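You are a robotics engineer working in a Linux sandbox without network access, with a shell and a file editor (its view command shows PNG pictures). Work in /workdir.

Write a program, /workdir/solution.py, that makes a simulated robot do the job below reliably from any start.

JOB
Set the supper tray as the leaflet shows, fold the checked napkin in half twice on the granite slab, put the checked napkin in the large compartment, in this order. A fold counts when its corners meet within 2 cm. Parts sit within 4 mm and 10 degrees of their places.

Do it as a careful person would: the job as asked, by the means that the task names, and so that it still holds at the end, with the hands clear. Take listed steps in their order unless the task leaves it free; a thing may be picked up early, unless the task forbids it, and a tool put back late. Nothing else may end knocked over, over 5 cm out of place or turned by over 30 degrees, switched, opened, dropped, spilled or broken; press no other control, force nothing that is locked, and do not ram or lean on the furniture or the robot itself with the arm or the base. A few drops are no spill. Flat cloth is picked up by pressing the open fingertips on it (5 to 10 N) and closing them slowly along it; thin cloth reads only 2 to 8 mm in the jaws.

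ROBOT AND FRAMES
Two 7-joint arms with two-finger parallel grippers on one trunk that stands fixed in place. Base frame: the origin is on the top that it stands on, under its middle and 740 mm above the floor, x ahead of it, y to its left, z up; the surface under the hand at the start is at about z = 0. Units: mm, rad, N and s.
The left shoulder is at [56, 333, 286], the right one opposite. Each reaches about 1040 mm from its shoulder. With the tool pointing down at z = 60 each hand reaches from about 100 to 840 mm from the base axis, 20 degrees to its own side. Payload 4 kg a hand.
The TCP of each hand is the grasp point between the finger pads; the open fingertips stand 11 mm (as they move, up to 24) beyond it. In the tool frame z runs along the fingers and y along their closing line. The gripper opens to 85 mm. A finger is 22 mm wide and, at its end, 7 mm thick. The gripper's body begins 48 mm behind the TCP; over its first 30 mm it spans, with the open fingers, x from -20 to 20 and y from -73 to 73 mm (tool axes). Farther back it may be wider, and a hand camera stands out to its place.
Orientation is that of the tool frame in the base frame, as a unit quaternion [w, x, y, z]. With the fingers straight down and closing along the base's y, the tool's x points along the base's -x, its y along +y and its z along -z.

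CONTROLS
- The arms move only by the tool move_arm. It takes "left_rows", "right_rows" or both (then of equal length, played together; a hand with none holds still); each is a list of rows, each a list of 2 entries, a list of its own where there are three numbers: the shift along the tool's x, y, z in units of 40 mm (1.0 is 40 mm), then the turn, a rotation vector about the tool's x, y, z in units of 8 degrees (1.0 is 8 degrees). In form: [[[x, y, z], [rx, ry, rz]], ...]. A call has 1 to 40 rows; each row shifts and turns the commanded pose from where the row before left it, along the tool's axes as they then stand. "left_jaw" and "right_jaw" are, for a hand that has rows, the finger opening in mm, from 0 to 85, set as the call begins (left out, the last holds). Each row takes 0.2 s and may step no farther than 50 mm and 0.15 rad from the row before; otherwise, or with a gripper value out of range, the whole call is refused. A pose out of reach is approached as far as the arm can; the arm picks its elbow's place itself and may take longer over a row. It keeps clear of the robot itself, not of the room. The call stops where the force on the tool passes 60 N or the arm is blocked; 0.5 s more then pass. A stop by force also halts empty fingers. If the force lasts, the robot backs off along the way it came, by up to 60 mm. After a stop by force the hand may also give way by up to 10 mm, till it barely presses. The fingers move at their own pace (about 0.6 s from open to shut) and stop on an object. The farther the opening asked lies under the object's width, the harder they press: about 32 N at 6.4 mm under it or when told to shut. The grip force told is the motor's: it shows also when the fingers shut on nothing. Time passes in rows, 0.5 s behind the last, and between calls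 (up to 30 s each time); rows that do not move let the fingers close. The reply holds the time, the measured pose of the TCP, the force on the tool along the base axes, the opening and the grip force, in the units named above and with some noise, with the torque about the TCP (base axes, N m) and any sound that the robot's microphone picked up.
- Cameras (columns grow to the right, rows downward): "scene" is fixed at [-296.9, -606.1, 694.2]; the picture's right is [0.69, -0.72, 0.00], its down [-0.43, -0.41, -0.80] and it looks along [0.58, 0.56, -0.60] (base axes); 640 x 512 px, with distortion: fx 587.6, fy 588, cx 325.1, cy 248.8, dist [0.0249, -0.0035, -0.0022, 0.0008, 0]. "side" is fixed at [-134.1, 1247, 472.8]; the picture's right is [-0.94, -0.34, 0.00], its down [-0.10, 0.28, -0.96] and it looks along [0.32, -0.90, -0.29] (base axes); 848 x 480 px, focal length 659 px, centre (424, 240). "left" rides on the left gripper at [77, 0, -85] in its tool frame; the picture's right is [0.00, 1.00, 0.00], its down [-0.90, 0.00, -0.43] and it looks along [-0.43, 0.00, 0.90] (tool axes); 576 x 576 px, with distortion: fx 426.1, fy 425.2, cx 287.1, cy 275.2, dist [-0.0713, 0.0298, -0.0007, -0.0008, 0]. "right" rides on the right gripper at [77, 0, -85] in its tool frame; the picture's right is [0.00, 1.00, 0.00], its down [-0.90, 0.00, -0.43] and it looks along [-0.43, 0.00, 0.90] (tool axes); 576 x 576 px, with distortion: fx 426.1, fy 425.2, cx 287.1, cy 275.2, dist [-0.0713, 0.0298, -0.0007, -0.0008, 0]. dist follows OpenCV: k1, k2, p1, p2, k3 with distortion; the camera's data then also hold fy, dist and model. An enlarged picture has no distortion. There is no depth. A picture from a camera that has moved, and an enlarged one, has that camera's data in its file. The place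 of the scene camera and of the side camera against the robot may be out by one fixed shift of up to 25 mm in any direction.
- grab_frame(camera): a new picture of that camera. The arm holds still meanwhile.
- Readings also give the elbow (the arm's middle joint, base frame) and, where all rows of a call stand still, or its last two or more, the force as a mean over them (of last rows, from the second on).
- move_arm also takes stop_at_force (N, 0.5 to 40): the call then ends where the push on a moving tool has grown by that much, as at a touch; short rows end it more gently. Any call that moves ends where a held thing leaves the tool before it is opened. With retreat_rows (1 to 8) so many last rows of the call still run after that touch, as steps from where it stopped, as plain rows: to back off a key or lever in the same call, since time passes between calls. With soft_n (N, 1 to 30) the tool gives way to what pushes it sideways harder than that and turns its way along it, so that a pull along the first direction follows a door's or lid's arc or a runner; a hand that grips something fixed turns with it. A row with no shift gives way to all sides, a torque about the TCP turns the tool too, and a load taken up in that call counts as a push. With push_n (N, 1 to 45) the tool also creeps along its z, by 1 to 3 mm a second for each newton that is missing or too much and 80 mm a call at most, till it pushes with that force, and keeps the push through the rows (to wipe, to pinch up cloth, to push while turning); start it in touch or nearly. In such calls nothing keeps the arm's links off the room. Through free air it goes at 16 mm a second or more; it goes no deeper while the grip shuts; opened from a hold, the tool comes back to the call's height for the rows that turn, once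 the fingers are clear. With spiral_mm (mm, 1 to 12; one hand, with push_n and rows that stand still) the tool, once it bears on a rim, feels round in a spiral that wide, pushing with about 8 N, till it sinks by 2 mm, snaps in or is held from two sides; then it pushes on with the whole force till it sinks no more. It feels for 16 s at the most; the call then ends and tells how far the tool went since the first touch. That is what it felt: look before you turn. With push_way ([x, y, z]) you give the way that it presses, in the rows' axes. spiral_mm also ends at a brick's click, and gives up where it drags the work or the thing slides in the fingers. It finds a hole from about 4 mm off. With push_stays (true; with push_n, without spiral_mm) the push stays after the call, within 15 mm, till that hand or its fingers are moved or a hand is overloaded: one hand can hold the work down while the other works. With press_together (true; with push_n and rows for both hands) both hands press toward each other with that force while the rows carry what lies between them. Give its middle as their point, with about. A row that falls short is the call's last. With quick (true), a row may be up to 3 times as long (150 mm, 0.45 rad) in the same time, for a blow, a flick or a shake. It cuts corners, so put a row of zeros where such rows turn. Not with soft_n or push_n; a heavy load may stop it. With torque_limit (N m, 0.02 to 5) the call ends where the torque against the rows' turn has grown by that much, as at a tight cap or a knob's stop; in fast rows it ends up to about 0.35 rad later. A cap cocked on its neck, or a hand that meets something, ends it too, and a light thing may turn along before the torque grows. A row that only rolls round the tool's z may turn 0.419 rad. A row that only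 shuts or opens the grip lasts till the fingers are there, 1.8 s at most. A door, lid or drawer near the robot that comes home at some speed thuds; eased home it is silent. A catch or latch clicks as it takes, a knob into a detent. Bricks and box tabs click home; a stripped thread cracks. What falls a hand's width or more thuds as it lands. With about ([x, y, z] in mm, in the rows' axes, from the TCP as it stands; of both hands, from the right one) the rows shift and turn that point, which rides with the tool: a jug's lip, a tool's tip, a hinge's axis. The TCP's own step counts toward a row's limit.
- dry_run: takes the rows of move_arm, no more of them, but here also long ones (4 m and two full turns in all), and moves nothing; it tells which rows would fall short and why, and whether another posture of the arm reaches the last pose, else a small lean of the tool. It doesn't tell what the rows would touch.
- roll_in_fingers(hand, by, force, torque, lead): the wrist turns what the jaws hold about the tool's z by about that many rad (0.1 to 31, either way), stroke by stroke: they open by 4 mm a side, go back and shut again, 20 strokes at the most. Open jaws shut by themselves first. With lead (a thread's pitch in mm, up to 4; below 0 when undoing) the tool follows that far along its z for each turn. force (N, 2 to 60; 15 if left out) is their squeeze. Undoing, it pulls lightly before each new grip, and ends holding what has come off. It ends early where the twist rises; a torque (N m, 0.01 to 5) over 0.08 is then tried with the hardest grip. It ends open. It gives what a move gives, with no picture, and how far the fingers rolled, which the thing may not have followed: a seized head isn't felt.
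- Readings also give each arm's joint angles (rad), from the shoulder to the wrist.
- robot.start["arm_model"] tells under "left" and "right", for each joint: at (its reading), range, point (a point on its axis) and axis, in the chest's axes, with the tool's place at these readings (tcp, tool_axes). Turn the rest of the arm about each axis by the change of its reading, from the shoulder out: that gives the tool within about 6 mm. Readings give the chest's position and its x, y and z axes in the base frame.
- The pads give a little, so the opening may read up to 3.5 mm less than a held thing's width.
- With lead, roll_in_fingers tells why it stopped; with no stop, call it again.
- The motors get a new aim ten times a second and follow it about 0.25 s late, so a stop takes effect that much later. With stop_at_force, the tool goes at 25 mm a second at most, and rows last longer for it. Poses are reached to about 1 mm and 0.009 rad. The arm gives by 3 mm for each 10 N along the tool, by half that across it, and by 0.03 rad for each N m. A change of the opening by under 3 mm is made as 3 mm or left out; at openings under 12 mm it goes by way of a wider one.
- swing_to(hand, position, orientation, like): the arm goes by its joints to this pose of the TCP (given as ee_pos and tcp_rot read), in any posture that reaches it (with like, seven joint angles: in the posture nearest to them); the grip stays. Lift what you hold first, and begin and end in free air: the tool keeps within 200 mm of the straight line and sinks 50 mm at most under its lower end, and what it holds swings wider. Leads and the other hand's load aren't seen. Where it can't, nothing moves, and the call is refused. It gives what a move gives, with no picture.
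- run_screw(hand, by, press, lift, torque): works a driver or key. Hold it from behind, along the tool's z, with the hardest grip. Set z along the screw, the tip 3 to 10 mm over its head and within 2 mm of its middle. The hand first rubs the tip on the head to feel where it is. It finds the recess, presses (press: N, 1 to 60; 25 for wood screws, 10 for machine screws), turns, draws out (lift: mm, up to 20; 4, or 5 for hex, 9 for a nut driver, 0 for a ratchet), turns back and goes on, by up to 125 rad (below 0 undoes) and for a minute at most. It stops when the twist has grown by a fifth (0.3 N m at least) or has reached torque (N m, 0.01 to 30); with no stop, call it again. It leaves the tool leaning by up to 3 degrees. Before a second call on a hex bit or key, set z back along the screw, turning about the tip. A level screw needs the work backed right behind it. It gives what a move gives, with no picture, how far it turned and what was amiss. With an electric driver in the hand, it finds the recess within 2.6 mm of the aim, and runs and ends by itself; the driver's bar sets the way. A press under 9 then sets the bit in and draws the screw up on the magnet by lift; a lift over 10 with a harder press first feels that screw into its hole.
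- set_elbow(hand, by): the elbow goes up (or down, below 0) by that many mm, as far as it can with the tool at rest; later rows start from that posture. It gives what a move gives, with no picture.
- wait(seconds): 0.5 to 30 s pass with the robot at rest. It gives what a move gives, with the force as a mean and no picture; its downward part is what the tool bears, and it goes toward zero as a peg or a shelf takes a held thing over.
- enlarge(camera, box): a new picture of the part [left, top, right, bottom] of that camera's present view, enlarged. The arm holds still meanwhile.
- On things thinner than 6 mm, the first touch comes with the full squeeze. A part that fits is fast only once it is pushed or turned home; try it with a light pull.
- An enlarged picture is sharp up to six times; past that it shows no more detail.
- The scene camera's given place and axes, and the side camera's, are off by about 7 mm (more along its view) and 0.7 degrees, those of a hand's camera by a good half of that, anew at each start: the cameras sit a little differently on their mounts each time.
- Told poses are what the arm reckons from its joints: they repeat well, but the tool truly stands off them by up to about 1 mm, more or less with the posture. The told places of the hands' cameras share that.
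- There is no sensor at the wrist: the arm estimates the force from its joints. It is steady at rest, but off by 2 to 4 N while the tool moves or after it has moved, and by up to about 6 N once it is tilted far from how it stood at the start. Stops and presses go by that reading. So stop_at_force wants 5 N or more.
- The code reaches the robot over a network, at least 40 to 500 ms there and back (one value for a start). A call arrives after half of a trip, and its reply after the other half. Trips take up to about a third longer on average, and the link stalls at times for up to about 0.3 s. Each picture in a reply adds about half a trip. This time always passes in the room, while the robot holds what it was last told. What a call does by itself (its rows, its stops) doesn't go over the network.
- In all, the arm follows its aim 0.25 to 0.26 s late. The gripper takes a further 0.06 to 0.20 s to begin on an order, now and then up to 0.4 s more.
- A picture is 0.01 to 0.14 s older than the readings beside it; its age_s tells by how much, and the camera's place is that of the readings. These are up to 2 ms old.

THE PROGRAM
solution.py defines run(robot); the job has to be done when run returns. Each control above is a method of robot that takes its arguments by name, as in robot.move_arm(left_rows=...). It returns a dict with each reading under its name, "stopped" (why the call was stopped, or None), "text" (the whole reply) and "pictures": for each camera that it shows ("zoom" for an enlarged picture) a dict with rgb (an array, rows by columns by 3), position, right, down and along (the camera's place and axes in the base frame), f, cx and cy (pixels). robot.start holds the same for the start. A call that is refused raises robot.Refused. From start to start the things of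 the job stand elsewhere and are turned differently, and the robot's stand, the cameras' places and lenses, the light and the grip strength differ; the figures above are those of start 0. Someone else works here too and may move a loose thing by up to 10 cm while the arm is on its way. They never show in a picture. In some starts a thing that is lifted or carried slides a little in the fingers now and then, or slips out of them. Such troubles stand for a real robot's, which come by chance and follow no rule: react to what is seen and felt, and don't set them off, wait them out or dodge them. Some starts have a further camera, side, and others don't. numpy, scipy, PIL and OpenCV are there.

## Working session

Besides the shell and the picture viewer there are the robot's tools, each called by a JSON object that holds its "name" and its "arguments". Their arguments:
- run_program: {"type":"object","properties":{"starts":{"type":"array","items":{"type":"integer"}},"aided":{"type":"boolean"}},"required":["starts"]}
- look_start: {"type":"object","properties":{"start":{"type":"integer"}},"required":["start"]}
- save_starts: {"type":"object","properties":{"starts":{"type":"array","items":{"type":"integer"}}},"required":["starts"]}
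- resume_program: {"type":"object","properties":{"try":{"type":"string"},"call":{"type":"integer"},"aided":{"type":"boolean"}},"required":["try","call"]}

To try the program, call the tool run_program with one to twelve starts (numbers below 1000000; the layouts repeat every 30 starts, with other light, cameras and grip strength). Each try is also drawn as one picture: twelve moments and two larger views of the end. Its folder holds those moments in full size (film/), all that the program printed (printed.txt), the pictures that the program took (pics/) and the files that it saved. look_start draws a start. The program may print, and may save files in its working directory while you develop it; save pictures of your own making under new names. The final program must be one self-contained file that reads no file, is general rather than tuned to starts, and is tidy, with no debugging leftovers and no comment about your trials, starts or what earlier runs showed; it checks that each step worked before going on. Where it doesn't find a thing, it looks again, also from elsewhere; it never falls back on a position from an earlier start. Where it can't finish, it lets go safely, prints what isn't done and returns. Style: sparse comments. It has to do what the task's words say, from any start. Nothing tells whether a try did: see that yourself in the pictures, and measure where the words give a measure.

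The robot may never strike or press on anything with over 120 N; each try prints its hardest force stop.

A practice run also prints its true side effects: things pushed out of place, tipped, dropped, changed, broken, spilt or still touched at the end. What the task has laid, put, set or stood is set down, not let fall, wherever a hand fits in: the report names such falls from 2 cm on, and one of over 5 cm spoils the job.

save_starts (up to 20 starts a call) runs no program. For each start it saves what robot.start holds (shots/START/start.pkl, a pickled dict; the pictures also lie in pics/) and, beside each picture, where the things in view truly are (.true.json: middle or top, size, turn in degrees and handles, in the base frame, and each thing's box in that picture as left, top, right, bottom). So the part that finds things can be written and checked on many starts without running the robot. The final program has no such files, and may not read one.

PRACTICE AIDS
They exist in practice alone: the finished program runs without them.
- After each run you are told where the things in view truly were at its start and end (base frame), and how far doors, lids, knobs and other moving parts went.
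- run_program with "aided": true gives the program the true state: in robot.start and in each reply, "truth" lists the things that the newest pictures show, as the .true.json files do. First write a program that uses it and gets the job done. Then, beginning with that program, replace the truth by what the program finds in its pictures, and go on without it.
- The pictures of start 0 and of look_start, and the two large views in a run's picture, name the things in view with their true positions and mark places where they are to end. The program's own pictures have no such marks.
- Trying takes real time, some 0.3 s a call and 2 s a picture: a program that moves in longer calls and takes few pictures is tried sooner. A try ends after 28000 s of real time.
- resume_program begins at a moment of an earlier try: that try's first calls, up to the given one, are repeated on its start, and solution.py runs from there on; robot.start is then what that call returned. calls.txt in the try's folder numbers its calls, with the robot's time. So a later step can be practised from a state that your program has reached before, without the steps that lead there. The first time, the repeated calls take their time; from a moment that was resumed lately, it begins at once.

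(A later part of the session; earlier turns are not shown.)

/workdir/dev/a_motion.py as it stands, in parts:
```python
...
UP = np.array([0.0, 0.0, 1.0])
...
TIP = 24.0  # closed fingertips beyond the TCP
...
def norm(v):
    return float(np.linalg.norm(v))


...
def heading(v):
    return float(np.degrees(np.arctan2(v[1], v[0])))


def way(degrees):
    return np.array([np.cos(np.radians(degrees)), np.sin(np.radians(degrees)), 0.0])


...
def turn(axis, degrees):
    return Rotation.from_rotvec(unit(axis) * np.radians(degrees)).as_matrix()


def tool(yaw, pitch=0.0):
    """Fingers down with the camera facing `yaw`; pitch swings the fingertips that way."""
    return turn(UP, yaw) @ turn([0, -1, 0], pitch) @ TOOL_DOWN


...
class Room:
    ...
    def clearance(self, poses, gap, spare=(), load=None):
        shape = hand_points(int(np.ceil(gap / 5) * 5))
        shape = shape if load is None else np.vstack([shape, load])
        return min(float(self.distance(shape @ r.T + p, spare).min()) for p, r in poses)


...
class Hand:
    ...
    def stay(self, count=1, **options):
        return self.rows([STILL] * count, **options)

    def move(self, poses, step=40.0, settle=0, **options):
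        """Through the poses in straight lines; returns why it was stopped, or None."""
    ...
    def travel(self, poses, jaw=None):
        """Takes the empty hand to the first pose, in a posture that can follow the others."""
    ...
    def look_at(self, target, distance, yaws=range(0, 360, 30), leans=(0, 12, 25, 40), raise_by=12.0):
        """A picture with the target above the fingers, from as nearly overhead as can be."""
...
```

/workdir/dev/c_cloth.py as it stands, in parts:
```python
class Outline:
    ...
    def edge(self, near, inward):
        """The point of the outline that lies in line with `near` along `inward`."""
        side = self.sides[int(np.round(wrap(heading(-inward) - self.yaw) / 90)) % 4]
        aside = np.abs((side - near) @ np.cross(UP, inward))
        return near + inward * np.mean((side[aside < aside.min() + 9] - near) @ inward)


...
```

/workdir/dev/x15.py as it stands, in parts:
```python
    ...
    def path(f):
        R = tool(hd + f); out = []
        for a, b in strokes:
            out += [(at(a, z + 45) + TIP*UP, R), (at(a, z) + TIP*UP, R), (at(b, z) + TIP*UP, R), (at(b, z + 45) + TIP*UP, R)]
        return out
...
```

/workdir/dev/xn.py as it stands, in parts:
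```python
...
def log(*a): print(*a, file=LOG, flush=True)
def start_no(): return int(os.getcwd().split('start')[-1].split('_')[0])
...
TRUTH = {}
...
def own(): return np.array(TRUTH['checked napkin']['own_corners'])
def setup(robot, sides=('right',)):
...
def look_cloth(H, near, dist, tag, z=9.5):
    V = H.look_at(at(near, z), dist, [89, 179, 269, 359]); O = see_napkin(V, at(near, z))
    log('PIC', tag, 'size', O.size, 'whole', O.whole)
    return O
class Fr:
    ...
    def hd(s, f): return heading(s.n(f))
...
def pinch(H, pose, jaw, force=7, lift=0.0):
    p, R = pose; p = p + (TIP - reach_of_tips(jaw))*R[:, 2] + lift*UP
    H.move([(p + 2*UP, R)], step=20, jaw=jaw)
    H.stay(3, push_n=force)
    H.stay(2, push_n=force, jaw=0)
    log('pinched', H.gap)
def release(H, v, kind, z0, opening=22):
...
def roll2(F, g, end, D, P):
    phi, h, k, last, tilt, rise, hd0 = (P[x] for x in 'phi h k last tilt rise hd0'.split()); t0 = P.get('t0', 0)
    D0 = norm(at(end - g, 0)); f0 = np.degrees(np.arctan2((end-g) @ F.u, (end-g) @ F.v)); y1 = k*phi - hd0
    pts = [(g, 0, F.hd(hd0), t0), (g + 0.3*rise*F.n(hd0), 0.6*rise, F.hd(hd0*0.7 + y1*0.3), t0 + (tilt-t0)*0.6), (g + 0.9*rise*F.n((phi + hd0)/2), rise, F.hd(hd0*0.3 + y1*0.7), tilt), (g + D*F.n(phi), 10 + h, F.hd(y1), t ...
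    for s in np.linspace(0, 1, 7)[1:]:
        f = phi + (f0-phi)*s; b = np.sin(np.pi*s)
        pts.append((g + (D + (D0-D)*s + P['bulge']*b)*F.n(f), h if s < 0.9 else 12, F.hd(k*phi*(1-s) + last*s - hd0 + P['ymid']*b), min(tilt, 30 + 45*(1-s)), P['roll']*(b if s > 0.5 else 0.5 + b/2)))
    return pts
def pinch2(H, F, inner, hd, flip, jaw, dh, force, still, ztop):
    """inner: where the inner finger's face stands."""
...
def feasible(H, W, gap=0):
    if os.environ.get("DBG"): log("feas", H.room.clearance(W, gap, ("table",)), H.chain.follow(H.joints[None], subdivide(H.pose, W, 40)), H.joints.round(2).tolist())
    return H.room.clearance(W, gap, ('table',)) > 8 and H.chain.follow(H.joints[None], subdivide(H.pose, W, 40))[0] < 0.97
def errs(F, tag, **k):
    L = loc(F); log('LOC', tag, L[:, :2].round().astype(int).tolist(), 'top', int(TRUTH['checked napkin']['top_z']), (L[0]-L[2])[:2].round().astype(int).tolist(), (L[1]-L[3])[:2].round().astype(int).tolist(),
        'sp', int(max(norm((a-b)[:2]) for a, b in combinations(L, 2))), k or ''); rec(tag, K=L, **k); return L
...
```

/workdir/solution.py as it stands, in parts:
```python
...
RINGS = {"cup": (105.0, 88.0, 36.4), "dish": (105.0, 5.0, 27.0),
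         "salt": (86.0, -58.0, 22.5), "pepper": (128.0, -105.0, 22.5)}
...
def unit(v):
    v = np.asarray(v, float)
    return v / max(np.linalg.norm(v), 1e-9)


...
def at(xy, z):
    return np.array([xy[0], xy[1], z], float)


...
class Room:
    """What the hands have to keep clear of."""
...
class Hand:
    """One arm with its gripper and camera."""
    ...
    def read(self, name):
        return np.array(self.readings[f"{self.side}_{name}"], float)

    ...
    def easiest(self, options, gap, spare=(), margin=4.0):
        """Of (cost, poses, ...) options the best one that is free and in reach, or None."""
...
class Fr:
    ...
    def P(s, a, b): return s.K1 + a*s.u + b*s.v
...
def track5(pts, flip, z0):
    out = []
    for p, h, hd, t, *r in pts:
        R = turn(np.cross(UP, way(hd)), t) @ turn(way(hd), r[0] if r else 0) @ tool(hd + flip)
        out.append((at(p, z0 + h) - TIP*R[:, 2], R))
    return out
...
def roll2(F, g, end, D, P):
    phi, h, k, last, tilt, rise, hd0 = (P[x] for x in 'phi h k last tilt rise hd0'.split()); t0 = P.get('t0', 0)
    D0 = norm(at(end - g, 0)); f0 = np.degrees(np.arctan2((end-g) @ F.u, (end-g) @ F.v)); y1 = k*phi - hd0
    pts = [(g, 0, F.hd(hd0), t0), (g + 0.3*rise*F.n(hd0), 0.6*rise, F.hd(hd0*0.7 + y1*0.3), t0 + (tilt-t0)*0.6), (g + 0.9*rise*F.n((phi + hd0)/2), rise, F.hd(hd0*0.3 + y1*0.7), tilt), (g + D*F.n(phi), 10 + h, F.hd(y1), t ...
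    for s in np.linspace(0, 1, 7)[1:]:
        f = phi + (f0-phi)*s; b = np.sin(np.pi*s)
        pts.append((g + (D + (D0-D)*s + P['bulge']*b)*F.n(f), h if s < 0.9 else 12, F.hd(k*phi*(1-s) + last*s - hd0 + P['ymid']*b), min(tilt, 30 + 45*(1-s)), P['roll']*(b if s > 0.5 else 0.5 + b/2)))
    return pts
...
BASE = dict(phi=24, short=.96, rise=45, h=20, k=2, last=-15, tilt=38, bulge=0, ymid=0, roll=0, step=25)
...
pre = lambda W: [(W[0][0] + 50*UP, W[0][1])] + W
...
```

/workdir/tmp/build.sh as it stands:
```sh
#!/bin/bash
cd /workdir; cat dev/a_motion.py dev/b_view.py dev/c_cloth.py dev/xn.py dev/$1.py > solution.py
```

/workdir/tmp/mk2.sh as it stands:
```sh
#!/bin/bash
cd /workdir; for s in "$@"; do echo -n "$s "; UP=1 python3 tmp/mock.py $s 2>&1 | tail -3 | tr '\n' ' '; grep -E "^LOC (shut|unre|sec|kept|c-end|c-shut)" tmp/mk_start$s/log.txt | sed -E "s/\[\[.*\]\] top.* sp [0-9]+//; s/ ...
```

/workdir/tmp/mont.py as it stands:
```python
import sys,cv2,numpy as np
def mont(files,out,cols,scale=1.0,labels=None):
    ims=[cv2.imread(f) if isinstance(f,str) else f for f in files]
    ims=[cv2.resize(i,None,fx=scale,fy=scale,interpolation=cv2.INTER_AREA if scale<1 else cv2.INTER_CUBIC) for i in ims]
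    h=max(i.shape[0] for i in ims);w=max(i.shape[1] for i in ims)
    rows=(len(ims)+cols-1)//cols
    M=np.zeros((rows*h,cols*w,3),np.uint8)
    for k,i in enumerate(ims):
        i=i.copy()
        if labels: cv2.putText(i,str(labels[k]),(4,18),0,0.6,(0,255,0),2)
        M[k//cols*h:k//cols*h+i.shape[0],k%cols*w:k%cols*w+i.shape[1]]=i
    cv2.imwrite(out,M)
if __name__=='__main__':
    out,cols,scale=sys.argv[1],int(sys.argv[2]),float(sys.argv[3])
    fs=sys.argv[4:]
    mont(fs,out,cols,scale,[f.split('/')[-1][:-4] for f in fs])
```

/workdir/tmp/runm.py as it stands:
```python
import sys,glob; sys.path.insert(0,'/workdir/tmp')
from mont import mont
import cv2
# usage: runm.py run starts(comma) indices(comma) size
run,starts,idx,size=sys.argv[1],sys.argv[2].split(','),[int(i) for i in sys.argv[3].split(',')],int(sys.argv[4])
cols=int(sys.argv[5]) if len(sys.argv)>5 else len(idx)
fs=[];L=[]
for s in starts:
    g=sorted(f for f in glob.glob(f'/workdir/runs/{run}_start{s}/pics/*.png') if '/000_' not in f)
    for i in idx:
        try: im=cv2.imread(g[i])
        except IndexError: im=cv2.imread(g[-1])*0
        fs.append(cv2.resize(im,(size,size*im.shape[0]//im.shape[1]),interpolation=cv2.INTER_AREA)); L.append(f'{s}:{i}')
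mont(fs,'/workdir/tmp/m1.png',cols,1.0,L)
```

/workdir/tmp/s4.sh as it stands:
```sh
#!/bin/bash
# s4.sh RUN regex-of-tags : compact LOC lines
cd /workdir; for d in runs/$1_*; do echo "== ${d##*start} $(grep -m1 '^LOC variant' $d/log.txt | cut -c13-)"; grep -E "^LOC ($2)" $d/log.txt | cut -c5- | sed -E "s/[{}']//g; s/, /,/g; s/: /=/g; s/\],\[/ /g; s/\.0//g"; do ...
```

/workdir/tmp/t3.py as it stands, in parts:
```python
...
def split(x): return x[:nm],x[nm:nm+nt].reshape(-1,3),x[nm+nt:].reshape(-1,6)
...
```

```bash
cd /workdir; tmp/s4.sh 021 "one|two|c-shut|c-end|slip|unre|kept"; grep -h -o "'gap': [0-9.]*" runs/021_*/log.txt | cut -c8- | tr '\n' ' '; python3 tmp/runm.py 021 $(seq -s, 4683 30 5013) 7,10 250 6
```

```text
== 4683 (0, -8, -15, 0) (16, 22, 1, 30, 0.9, 25, -8) (22, 1, 0)
one [[-11,300 299,324 -17,305 306,313]] top 26 [6,-5] [-7,12] sp 323 
two [[157,344 132,330 156,327 144,327]] top 50 [2,17] [-12,3] sp 29 
c-shut [[158,344 131,332 156,327 144,329]] top 46 [3,17] [-12,3] sp 29 gap=2.9
c-end [[-303,-7 -311,20 -317,-5 -310,7]] top 45 [14,-2] [-1,13] sp 27 off=[6,-9]
== 4713 (-5, 0, -15, 0) (16, 32, 1, 30, 0.9, 25, -8) (22, 1, 1)
one [[-21,304 289,341 -19,307 304,311]] top 25 [-2,-3] [-15,29] sp 325 
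two [[146,359 119,333 112,347 126,325]] top 43 [34,12] [-6,8] sp 39 
c-shut [[146,358 119,332 111,346 126,324]] top 42 [35,12] [-7,8] sp 39 gap=0
c-end [[146,358 119,332 111,346 126,324]] top 42 [35,12] [-7,8] sp 39 off=[189,-462]
== 4743 (0, -8, -2, 0) (30, 22, 1, 30, 0.9, 25, -8) (34, 1, 0)
one [[-8,295 300,220 -16,306 308,314]] top 40 [8,-11] [-8,-93] sp 327 
== 4773 (5, -10, -8, 0) (16, 22, 0, 30, 0.9, 25, -8) (34, 1, 1)
one [[17,225 310,269 -28,318 295,314]] top 30 [45,-93] [15,-45] sp 341 
== 4803 (-5, -5, -8, 0) (16, 22, 1, 22, 0.85, 25, -8) (28, 0, 0)
one [[-16,297 301,286 -17,305 306,312]] top 46 [1,-8] [-5,-25] sp 323 
kept plan
two [[175,328 125,330 169,333 134,329]] top 46 [6,-5] [-9,1] sp 50 
c-shut [[178,319 125,322 172,318 134,321]] top 35 [6,1] [-9,1] sp 53 gap=3.6
c-end [[-312,-24 -309,26 -316,-19 -307,15]] top 27 [3,-5] [-1,11] sp 50 off=[2,-14]
== 4833 (0, -8, -8, 10) (16, 22, 1, 36, 0.95, 25, -8) (28, 0, 1)
one [[14,218 298,322 -17,303 305,310]] top 30 [31,-85] [-7,12] sp 322 
== 4863 (0, -8, -15, 0) (16, 26, 1, 30, 0.9, 42, -8) (22, 'S', 0)
one [[-10,297 299,324 -16,306 307,313]] top 26 [6,-9] [-8,12] sp 323 
two [[160,338 126,329 156,321 147,321]] top 45 [4,17] [-21,8] sp 34 
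c-shut [[162,332 125,329 157,317 146,316]] top 49 [5,15] [-21,13] sp 37 gap=5.3
c-end [[-302,109 -332,131 -316,96 -309,104]] top 68 [14,12] [-23,27] sp 38 off=[41,22]
== 4893 (-5, 0, -15, 0) (30, 32, 0, 30, 0.9, 42, -8) (22, 'S', 1)
one [[-19,298 291,337 -17,304 306,313]] top 25 [-2,-5] [-15,24] sp 325 
two [[156,305 137,320 137,297 144,317]] top 41 [19,8] [-7,3] sp 23 
c-shut [[155,305 133,321 136,298 141,315]] top 51 [19,7] [-8,6] sp 26 gap=3.2
c-end [[-311,11 -327,20 -334,0 -332,-1]] top 45 [23,10] [5,21] sp 25 off=[9,3]
== 4923 (0, -8, -2, 0) (16, 26, 1, 30, 0.9, 25, 0) (44, 1, 0)
one [[-12,292 300,222 -16,309 308,312]] top 40 [5,-17] [-8,-89] sp 327 
== 4953 (5, -10, -8, 0) (16, 26, 1, 30, 0.9, 25, -20) (44, 1, 1)
one [[-7,295 305,312 -16,304 307,312]] top 25 [9,-9] [-2,1] sp 323 
== 4983 (-5, -5, -8, 0) (45, 26, 1, 30, 0.9, 30, -8) (22, 1, 0)
one [[-19,289 296,247 -16,304 307,314]] top 43 [-2,-14] [-11,-67] sp 326 
== 5013 (0, -8, -8, 10) (16, 26, 1, 12, 0.8, 35, 0) (22, 1, 1)
one [[-12,296 298,318 -18,302 305,307]] top 24 [6,-6] [-6,11] sp 323 
two [[156,254 140,327 141,252 152,325]] top 50 [15,2] [-12,2] sp 75 
c-shut [[156,258 138,330 141,255 150,327]] top 47 [15,3] [-12,3] sp 75 gap=4.8
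c-end [[-291,-3 -305,6 -304,-11 -302,4]] top 46 [14,7] [-3,3] sp 17 off=[5,-8]
2.0 2.0 2.9 2.1 2.4 0.0 2.0 2.0 2.0 2.0 3.6 2.0 2.0 2.0 5.3 2.0 4.4 3.2 2.1 2.0 0.0 2.1 2.0 2.0 4.8 
```

View /workdir/tmp/m1.png

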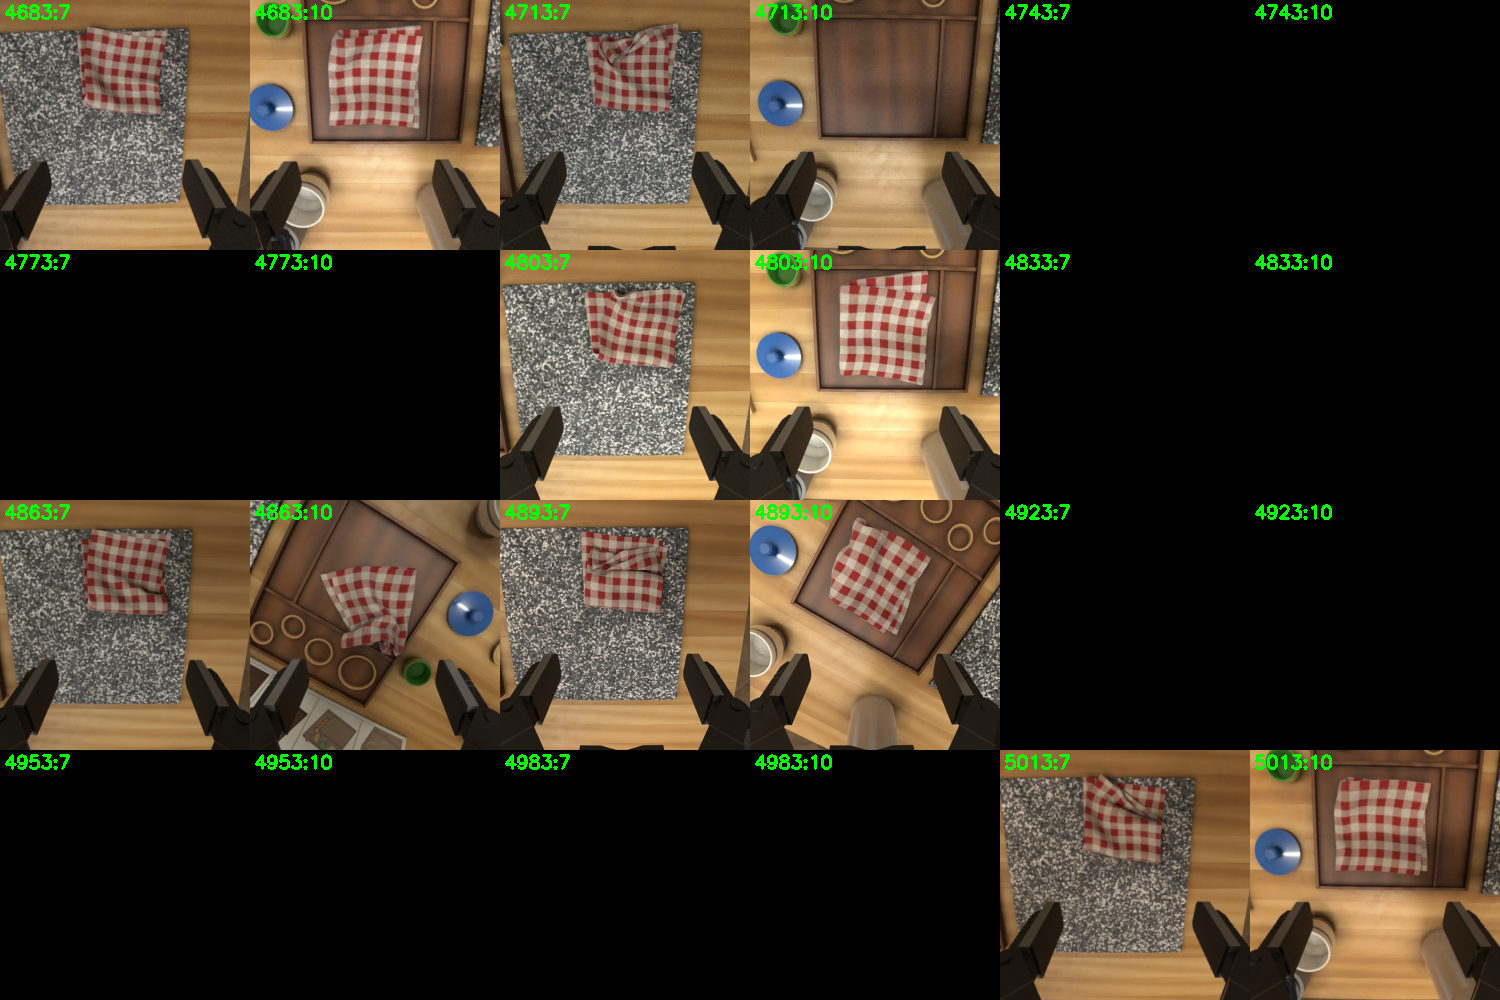

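```bash
cd /workdir; cat > tmp/crop.py <<'E'
import sys,glob,cv2,numpy as np; sys.path.insert(0,'/workdir/tmp')
from mont import mont
run,starts,idx,size,cols=sys.argv[1],sys.argv[2].split(','),[int(i) for i in sys.argv[3].split(',')],int(sys.argv[4]),int(sys.argv[5])
fs=[];L=[]
for s in starts:
    g=sorted(f for f in glob.glob(f'/workdir/runs/{run}_start{s}/pics/*.png') if '/000_' not in f)
    for i in idx:
        if i>=len(g): continue
        im=cv2.imread(g[i]); b,gr,r=np.moveaxis(im.astype(float)+1,-1,0)
        m=cv2.morphologyEx((((r-2*gr+b)/(r+gr+b)>0.22)&(r>1.9*gr)&(r>50)).astype(np.uint8),cv2.MORPH_OPEN,np.ones((4,4)))
        n,lab=cv2.connectedComponents(cv2.dilate(m,np.ones((31,31))))
        if n>1:
            y,x=np.nonzero(m*(lab==1+np.argmax(np.bincount(lab[m>0])[1:]))); c=((x.min()+x.max())/2,(y.min()+y.max())/2); h=int(max(np.ptp(x),np.ptp(y))*1.12)+8
            im=cv2.getRectSubPix(im,(h,h),c)
        fs.append(cv2.resize(im,(size,size),interpolation=cv2.INTER_CUBIC)); L.append(f'{s}:{i}')
mont(fs,'/workdir/tmp/m1.png',cols,1.0,L)
E
python3 tmp/crop.py 021 4743,4803,4983,4773,4833,4683 5 420 3; grep -h "LOC held" runs/021_start{4743,4803,4983,4773,4833,4683}/log.txt | awk 'NR<12' | cut -c1-100
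```

```text
LOC held [[1, 230], [300, 220], [-16, 307], [307, 314]] top 40 [17, -76] [-7, -93] sp 327 
LOC held [[-10, 235], [301, 286], [-17, 304], [306, 313]] top 46 [7, -69] [-5, -26] sp 325 
LOC held [[169, 331], [125, 330], [159, 338], [134, 329]] top 40 [10, -7] [-9, 1] sp 43 
LOC held [[-8, 224], [295, 247], [-16, 304], [307, 314]] top 44 [8, -80] [-12, -67] sp 326 
LOC held [[6, 231], [308, 268], [-25, 318], [295, 314]] top 34 [31, -87] [13, -46] sp 336 
LOC held [[11, 218], [298, 322], [-17, 303], [305, 310]] top 29 [28, -85] [-7, 12] sp 322 
LOC held [[-6, 236], [299, 324], [-17, 304], [306, 313]] top 30 [11, -68] [-7, 12] sp 323 
LOC held [[157, 323], [132, 330], [153, 320], [144, 327]] top 50 [4, 3] [-12, 3] sp 25 
```

View /workdir/tmp/m1.png

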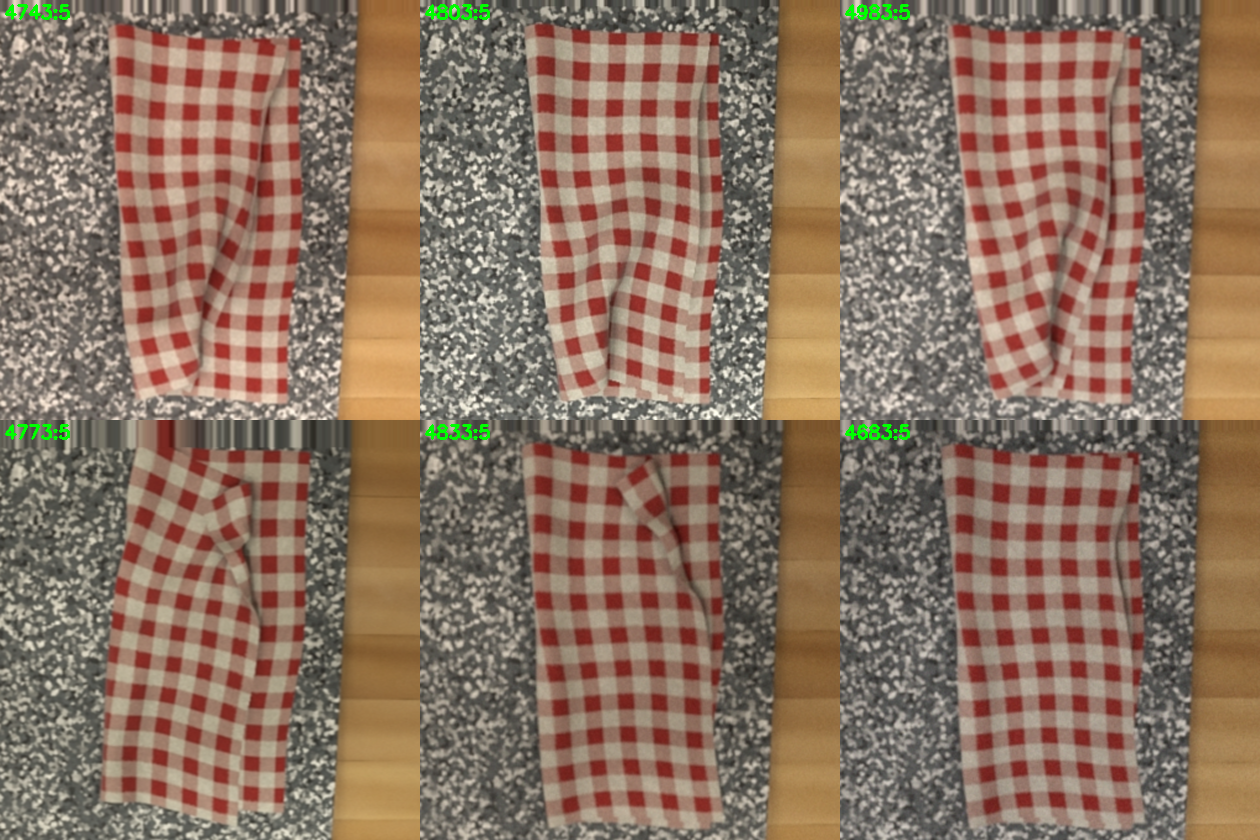

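```bash
cd /workdir; cat > tmp/reach.py <<'E'
import pickle,json,glob,os,sys
os.chdir('/workdir/tmp')
exec(open('/workdir/solution.py').read())
class R: pass
names='NL NR FR FL'.split()
def table(n):
    T={}
    for f in glob.glob(f'/workdir/shots/{n}/pics/*.true.json'):
        for t in json.load(open(f))['things']: T[t['name']]=t
    r=R(); r.start=pickle.load(open(f'/workdir/shots/{n}/start.pkl','rb'))
    slab=np.array(T['granite slab']['top']); tray=slab+[-14,370,0]; room=Room(); room.tray=np.array([tray[0],tray[1],-1.0])
    room.leaflets=[(at(np.array(T['leaflet']['centre'])-[96,-2,0],0),-1.0,215)]
    for k,(rad,top) in dict(cup=(43,110),dish=(27,40),salt=(18,62),pepper=(18,62)).items(): room.posts[k]=((tray+[*RINGS[k][:2],0])[:2],rad,top)
    return r,room,np.array(T['checked napkin']['own_corners']),slab
if __name__=='__main__':
  for n in map(int,sys.argv[1:]):
    r,room,C,slab=table(n); print('layout',n,slab)
    for side in('right','left'):
        H=Hand(r,dict(r.start),room,side); out=[]
        for i in range(4):
          for sg in(1,-1):
            order=[i,(i+sg)%4,(i-sg)%4,(i+2)%4]; K=C[order]; u=unit(at(K[1]-K[0],0)); v=at(K[2]-K[0],0); v=unit(v-(v@u)*u); F=Fr(K[0],u,v,order)
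            def best(F,g,end,D,P,flips,jaw):
                for t in(38,30,22,14,6):
                    b=H.easiest([(0,pre(track5(roll2(F,g,end,D,dict(P,tilt=t)),f,10))) for f in flips],jaw,spare=('table',))
                    if b: return t
                return '-'
            t1=best(F,F.P(74,20),F.P(74-16+4,304-28),158,dict(BASE,hd0=-10),(90,-90),36)
            if t1=='-': continue
            t2=[]
            for G in (Fr(F.P(-12,143),v,u,order),Fr(F.P(311,150),v,-u,order)):
                t2.append(best(G,G.P(20,16),G.P(5,323-17),180,dict(BASE,phi=30,h=30,last=-8,hd0=0),(0,180),40))
            out.append(f"{names[order[0]]}>{names[order[2]]}{'' if np.cross(u,v)[2]>0 else 'm'}:{t1}/{t2[0]},{t2[1]}")
        print('  ',side,'  '.join(out))
E
time (python3 tmp/reach.py 1 3 23 > tmp/r1.txt & python3 tmp/reach.py 0 2 13 7 > tmp/r2.txt; wait); cat tmp/r1.txt tmp/r2.txt
```

```text
layout 1 [ 371. -806.    8.]
   right NL>FL:30/6,38  NL>NRm:14/6,22  NR>NL:38/6,38  FL>NLm:38/6,38
   left 
layout 3 [ 371. -593.    8.]
   right NL>NRm:38/22,14  NR>NL:6/22,6  NR>FRm:30/38,38  FR>NR:22/14,38  FR>FLm:30/14,22  FL>FR:38/14,22
   left 
layout 23 [ 371. -523.    8.]
   right NR>FRm:30/38,38  FR>NR:14/6,38  FR>FLm:22/6,22  FL>FR:38/-,22
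   left 
layout 0 [ 371. -240.    8.]
   right NL>FL:30/38,38  NL>NRm:38/-,-  FR>FLm:38/-,-  FL>FR:14/-,-  FL>NLm:6/-,-
   left NL>FL:14/-,-  FL>NLm:30/-,-
layout 2 [ 371. -169.    8.]
   right NL>FL:30/38,38  FR>FLm:38/-,22  FL>FR:14/-,-  FL>NLm:14/-,38
   left NL>FL:22/6,38  NL>NRm:14/6,14  NR>NL:38/6,38  FL>NLm:38/-,38
layout 13 [ 406. -205.    8.]
   right NL>FL:30/38,38  NL>NRm:38/-,-  NR>NL:38/-,-  FR>FLm:38/-,22  FL>FR:22/-,22  FL>NLm:14/6,22
   left NL>FL:14/-,-  NL>NRm:6/-,-  NR>NL:38/-,38  FL>NLm:38/-,-
layout 7 [ 406. -134.    8.]
   right NL>FL:30/38,30  NL>NRm:6/22,6  NR>NL:38/22,6  FR>FLm:38/6,22  FL>FR:22/6,22  FL>NLm:22/6,38
   left NL>FL:22/6,38  NL>NRm:14/6,22  NR>NL:38/6,38  FL>NLm:38/-,38
real	0m18.834s
user	0m27.912s
sys	0m0.181s
```

```bash
cd /workdir; for s in 4683 4863 4893 4713; do echo $s; grep -E "^LOC (shut|held|two)" runs/021_start$s/log.txt | tail -3 | cut -c5-70; done; python3 tmp/crop.py 021 4683,4863,4893 7,10 330 6;  python3 tmp/runm.py 021 4683,4893 6,8 330 4 >/dev/null; cp tmp/m1.png tmp/m2.png; python3 tmp/crop.py 021 4683,4863 7,10 330 4; python3 -c "
import cv2,numpy as np
a,b=cv2.imread('/workdir/tmp/m1.png'),cv2.imread('/workdir/tmp/m2.png'); cv2.imwrite('/workdir/tmp/m1.png',np.vstack([a,b]))"
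```

```text
4683
shut [[160, -1], [145, 314], [154, 0], [151, 320]] top 26 [6, -1] 
held [[157, 323], [132, 330], [153, 320], [144, 327]] top 50 [4, 3
two [[157, 344], [132, 330], [156, 327], [144, 327]] top 50 [2, 17
4863
shut [[163, 0], [143, 312], [152, -5], [152, 317]] top 26 [11, 4] 
held [[155, 326], [125, 329], [152, 313], [147, 321]] top 44 [3, 1
two [[160, 338], [126, 329], [156, 321], [147, 321]] top 45 [4, 17
4893
shut [[154, -4], [141, 314], [141, -7], [146, 313]] top 25 [13, 3]
held [[153, 306], [137, 320], [136, 297], [144, 317]] top 41 [17, 
two [[156, 305], [137, 320], [137, 297], [144, 317]] top 41 [19, 8
4713
shut [[172, -2], [140, 311], [143, -13], [143, 311]] top 27 [29, 1
held [[124, 351], [121, 332], [114, 331], [129, 324]] top 49 [10, 
two [[146, 359], [119, 333], [112, 347], [126, 325]] top 43 [34, 1
```

View /workdir/tmp/m1.png

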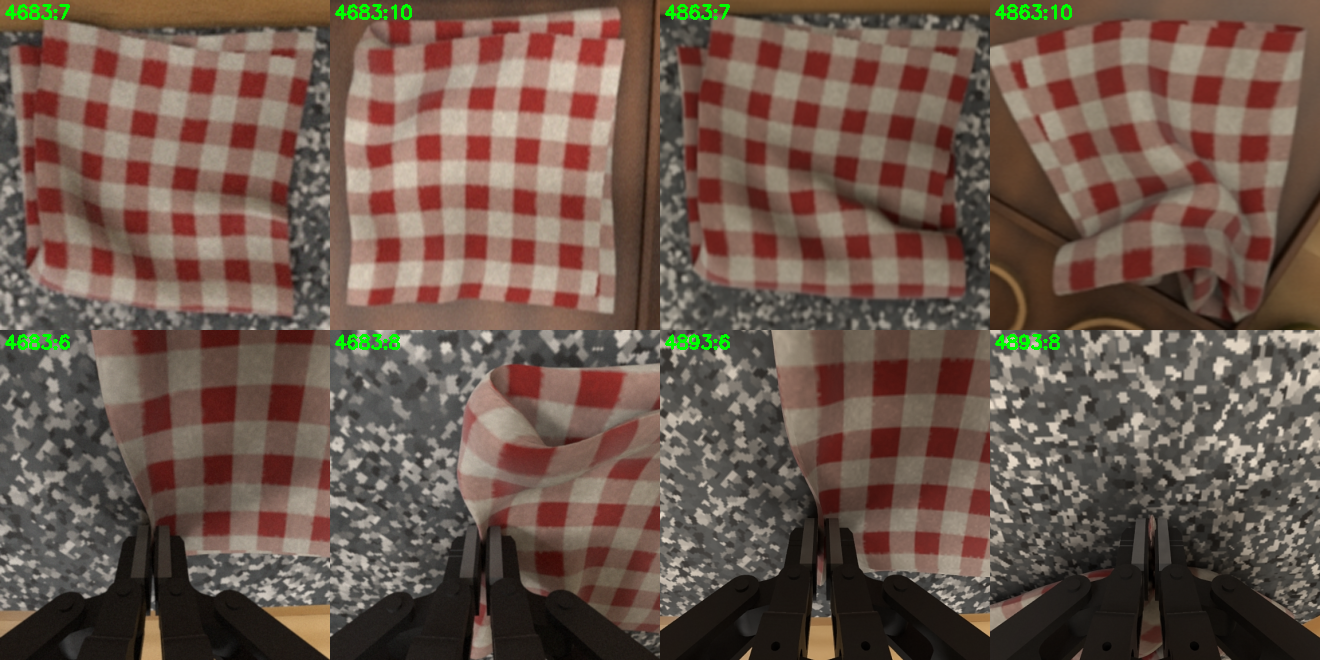

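```bash
cd /workdir; cat > dev/x19.py <<'E'
# hd0, last, final, a, du, dv
G1 = [(0, -15, None, 74, 0, -3), (-10, -15, None, 74, 0, -3), (-10, -22, 0, 74, 0, -6), (-18, -20, None, 74, 0, -3), (0, -22, 0, 74, 0, -6), (-10, -20, None, 64, 0, -3)]
# a, depth, still, phi, short, h, last, du, dv
G2 = [(16, 26, 1, 30, .9, 25, -8, -12, -5), (16, 32, 0, 30, .9, 25, -8, -12, -5), (16, 26, 1, 30, .8, 25, -8, -12, -5), (24, 32, 0, 30, .8, 30, -14, -8, -5)]
G3 = [(30, 1), (30, 0), (38, 0)]
BASE = dict(phi=24, short=.96, rise=45, h=20, k=2, last=-15, tilt=38, bulge=0, ymid=0, roll=0, step=25)
def option(slab): return [1, 0, 2, 3] if -700 < slab[1] < -400 else [0, 1, 3, 2]
pre = lambda W: [(W[0][0] + 50*UP, W[0][1])] + W
def roll(H, F, g, held, P, target, z, flips, jaw, grip):
    m, aa = (held - F.K1) @ F.v, (held - F.K1) @ F.u
    def plan(t, fl):
        phi = np.radians(P['phi']); D = 2*((161.5 - m)*np.cos(phi) - aa*np.sin(phi))*P['short']
        pts = roll2(F, g, target() + aa*F.u + (10 - m)*F.v, D, dict(P, tilt=t))
        if P.get('final') is not None: pts.append((pts[-1][0], pts[-1][1], F.hd(P['final'] - P['hd0']), pts[-1][3]))
        return track5(pts, fl, z)
    b = H.easiest([(0.02*(45 - t), pre(plan(t, f)), f, t) for t in (38, 30, 22, 14, 6) for f in flips], jaw, spare=('table',))
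    if b is None: log('LOC unreachable'); return False
    _, W, fl, t = b; H.travel(W, jaw=jaw); grip(W[1], fl); errs(F, 'shut', gap=H.gap, t=t)
    if H.gap < 1.2: H.stay(1, jaw=jaw); H.move(W[:1]); return False
    W = plan(t, fl)
    if not feasible(H, W): W = b[1][1:]; log('LOC kept plan')
    if H.move(W[1:], step=P['step']): log('LOC slipped')
    errs(F, 'held'); release(H, F.v, 0, z); return True
def lay(H, G, edge, n, goal, n2, depth, still, L, z):
    """edge: point of the crease, n: outward; goal: where that point is to lie."""
    Z = lambda p, h, t, f: (lambda R: (at(p, h) - TIP*R[:, 2], R))(turn(np.cross(UP, n2), t) @ tool(heading(n) + f))
    inner = edge - depth*n; jaw = depth + 10; g = inner + jaw/2*n*(1 - 0.85*still); g2 = goal - (depth - 8)*n2; options = []; back = n @ n2
    for f, t in product((90, -90), (30, 20, 10, 0)):
        W = [Z(g, 70, 0, f), Z(g, 11, 0, f), Z(g, 50, 0, f), Z(g - 30*n, 120, 0, f), Z(g - 70*n, L + 50, 0, f), Z(g2 - (L + 70)*n2, L + 50, t*0.3, f), Z(g2 - (L + 30)*n2, L + 10, t*0.5, f), Z(g2 - 70*n2, 60, t, f), Z(g2 - 25*n2, 32, t*0.7, f), Z(g2, 12, 0, f)]
        options.append((0.02*(45 - t), W, f, t))
    b = H.easiest(options, jaw, spare=('table', 'tray'))
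    if b is None: log('LOC unreachable lay'); return False
    W = b[1]; H.travel(W, jaw=jaw); pinch2(H, G, inner, heading(-n), 180 + b[2], jaw, 0, 7, still, z); errs(G, 'c-shut', gap=H.gap, t=b[3])
    if H.gap < 1.2: H.stay(1, jaw=jaw); H.move(W[:1]); return False
    if H.move(W[2:], step=25): log('LOC slipped')
    errs(G, 'c-held'); H.stay(1, jaw=30); p, R = H.pose; H.move([(p + 70*UP, R)], step=20); return True
def run(robot):
    hands, slab = setup(robot); H = hands['right']; s = start_no(); i = (s//30) % 12
    g1, g2, g3 = G1[i % len(G1)], G2[i % len(G2)], G3[i % len(G3)]; log('LOC variant', g1, g2, g3); order = option(slab)
    O = look_cloth(H, slab, 520, 'flat')
    K = own()[order]; u = unit(at(K[1]-K[0], 0)); v = at(K[2]-K[0], 0); v = unit(v - (v @ u)*u); F = Fr(K[0], u, v, order)
    hd0, last, final, a, du, dv = g1; n = F.n(hd0); jaw = 36; inner = at(O.edge(F.P(a, 0), v), 0) + jaw*n; du += -1 - 0.85*((K[2] - K[0]) @ u)
    if not roll(H, F, inner - jaw/2*n, inner + 2*n, dict(BASE, last=last, hd0=hd0, final=final), lambda: at(own()[order[2]], 0) + du*u + dv*v, 9.5, (90, -90), jaw, lambda pose, fl: pinch(H, pose, jaw)): return
    O = look_cloth(H, slab + 60*v, 470, 'one', 12); L = errs(F, 'one')
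    for j in (0, 1):
        K = own()[order]
        if norm(K[j] - K[j + 2]) > 28:
            e = at(O.edge(at(K[j + 2], 0) + (1 - 2*j)*(60, 110)[i % 2]*u - 160*v, v), 0); lay(H, F, e, -v, e - 10*v, -v, 28, 1, 125, 11)
            O = look_cloth(H, slab + 60*v, 470, 'mended', 12); L = errs(F, 'mended')
    K1, K2, K3, K4 = own()[order]
    if max(norm(K1 - K3), norm(K2 - K4)) > 40: return
    if K1[1] > K2[1]: order = [order[j] for j in (1, 0, 3, 2)]; K1, K2, K3, K4 = own()[order]
    a, depth, still, phi, short, h, last, du, dv = g2; v2 = unit(at(K4 - K3, 0)); u2 = unit(v - (v @ v2)*v2); pair = at((K1 + K3)/2, 0)
    e = at(O.edge(pair - 160*u2 + a*v2, u2), 0); G = Fr(e - a*v2, u2, v2, order); W0 = (pair - G.K1) @ u2
    for depth in (depth, depth + 6):
        inner = e + depth*u2; jaw = depth + 8
        grip = lambda pose, fl: pinch2(H, G, inner, heading(u2), G.hd(0) + fl - heading(u2), jaw, 0, 7, still, 11)
        if roll(H, G, inner - jaw/2*u2*(1 - 0.85*still), inner + 11*v2, dict(BASE, phi=phi, short=short, h=h, last=last, hd0=0), lambda: at(own()[[order[1], order[3]]].mean(0), 0) + (du - W0)*u2 + dv*v2, 12, (0, 180), jaw, grip): break
    else: return
    box = at(H.room.tray, 0) + [-56, 31, 0]
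    for depth in (g3[0], g3[0] + 6):
        O = look_cloth(H, at(own()[order[3]], 0) - 80*u2 - 80*v2, 380, 'two', 16); L = errs(G, 'two')
        if lay(H, G, at(O.edge(O.centre, v2), 0), -v2, box + 80*way(89), way(89), depth, g3[1], 160 - depth, 13): break
    H.look_at(at(box, 10), 330); errs(G, 'c-end', off=(at(TRUTH['checked napkin']['centre'], 0) - box)[:2].round().tolist())
E
tmp/build.sh x19; python3 - <<'E'
print([30*(168+i)+l for i,l in enumerate([0,0,0,0,0,1,3,3,3,1,3,1])])
E
tmp/mk2.sh 5040 5070 5100 5130 5160 5191 5223 5253 5283 5311 5343 5371
```

```text
[5040, 5070, 5100, 5130, 5160, 5191, 5223, 5253, 5283, 5311, 5343, 5371]
5040 cpu 1.6 rows 283 shut  , 't': 22};shut  , 't': 30};c-shut  , 't': 30};c-end  {;
5070 cpu 1.4 rows 288 shut  , 't': 22};shut  , 't': 30};c-shut  , 't': 30};c-end  {;
5100 cpu 1.4 rows 335 shut  , 't': 22};shut  , 't': 30};c-shut  , 't': 30};c-end  {;
5130 cpu 1.4 rows 290 shut  , 't': 22};kept plan;shut  , 't': 38};c-shut  , 't': 30};c-end  {;
5160 cpu 1.6 rows 286 shut  , 't': 22};shut  , 't': 30};c-shut  , 't': 30};c-end  {;
5191 cpu 1.4 rows 310 shut  , 't': 22};shut  , 't': 30};c-shut  , 't': 30};c-end  {;
5223 cpu 1.3 rows 337 shut  , 't': 22};shut  , 't': 30};c-shut  , 't': 30};c-end  {;
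5253 cpu 1.3 rows 341 shut  , 't': 22};shut  , 't': 38};c-shut  , 't': 30};c-end  {;
5283 cpu 1.3 rows 344 shut  , 't': 22};shut  , 't': 30};c-shut  , 't': 30};c-end  {;
5311 cpu 1.5 rows 311 shut  , 't': 22};shut  , 't': 30};c-shut  , 't': 30};c-end  {;
5343 cpu 1.3 rows 340 shut  , 't': 22};shut  , 't': 30};c-shut  , 't': 30};c-end  {;
5371 cpu 1.6 rows 309 shut  , 't': 22};shut  , 't': 38};c-shut  , 't': 30};c-end  {;
```

```bash
cd /workdir; sed -i "s/min(tilt, 30 + 45\*(1-s)), P\['roll'\]/min(tilt, P.get('tend', 30) + 45*(1-s)), P['roll']/" dev/xn.py; python3 - <<'E'
s=open('dev/x19.py').read()
s=s.replace("def roll(H, F, g, held, P, target, z, flips, jaw, grip):","def roll(H, F, g, held, P, target, z, flips, jaw, grip, drag=0):")
s=s.replace("def plan(t, fl):","def plan(t, fl, drag=0):").replace("roll2(F, g, target() + aa*F.u","roll2(F, g, target() + drag + aa*F.u").replace("dict(P, tilt=t))","dict(P, tilt=t[0], tend=t[1]))")
s=s.replace("[(0.02*(45 - t), pre(plan(t, f)), f, t) for t in (38, 30, 22, 14, 6) for f in flips]","[(0.02*(70 - sum(t)), pre(plan(t, f, drag)), f, t) for t in ((38, 30), (38, 24), (30, 30), (30, 24), (38, 18), (22, 22), (14, 14), (6, 6)) for f in flips]")
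s=s.replace("lambda pose, fl: pinch(H, pose, jaw)): return","lambda pose, fl: pinch(H, pose, jaw), -9*u - 19*v): return")
s=s.replace("if not feasible(H, W): W = b[1][1:]","if not feasible(H, W[2:]): W = b[1][1:]")
open('dev/x19.py','w').write(s)
s=open('dev/xn.py').read()
s=s.replace("return H.room.clearance(W, gap, ('table',)) > 8 and","return H.room.clearance(W, gap, ('table',)) > 5 and")
open('dev/xn.py','w').write(s)
E
tmp/build.sh x19; tmp/mk2.sh 5040 5070 5100 5130 5191 5223 5253 5283 5311 5371
```

```text
5040 cpu 1.4 rows 288 shut  , 't': (38, 18)};shut  , 't': (30, 30)};c-shut  , 't': 30};c-end  {;
5070 cpu 1.4 rows 290 shut  , 't': (38, 18)};kept plan;shut  , 't': (30, 30)};c-shut  , 't': 30};c-end  {;
5100 cpu 1.6 rows 292 shut  , 't': (38, 18)};shut  , 't': (30, 30)};c-shut  , 't': 30};c-end  {;
5130 cpu 1.5 rows 291 shut  , 't': (38, 18)};kept plan;shut  , 't': (38, 30)};c-shut  , 't': 30};c-end  {;
5191 cpu 1.6 rows 310 shut  , 't': (22, 22)};shut  , 't': (30, 30)};c-shut  , 't': 30};c-end  {;
5223 cpu 1.4 rows 339 shut  , 't': (38, 18)};shut  , 't': (30, 30)};c-shut  , 't': 30};c-end  {;
5253 cpu 1.3 rows 343 shut  , 't': (38, 18)};shut  , 't': (38, 30)};c-shut  , 't': 30};c-end  {;
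5283 cpu 1.4 rows 346 shut  , 't': (38, 18)};shut  , 't': (30, 30)};c-shut  , 't': 30};c-end  {;
5311 cpu 1.7 rows 311 shut  , 't': (22, 22)};shut  , 't': (30, 30)};c-shut  , 't': 30};c-end  {;
5371 cpu 1.6 rows 309 shut  , 't': (22, 22)};shut  , 't': (38, 30)};c-shut  , 't': 30};c-end  {;
```

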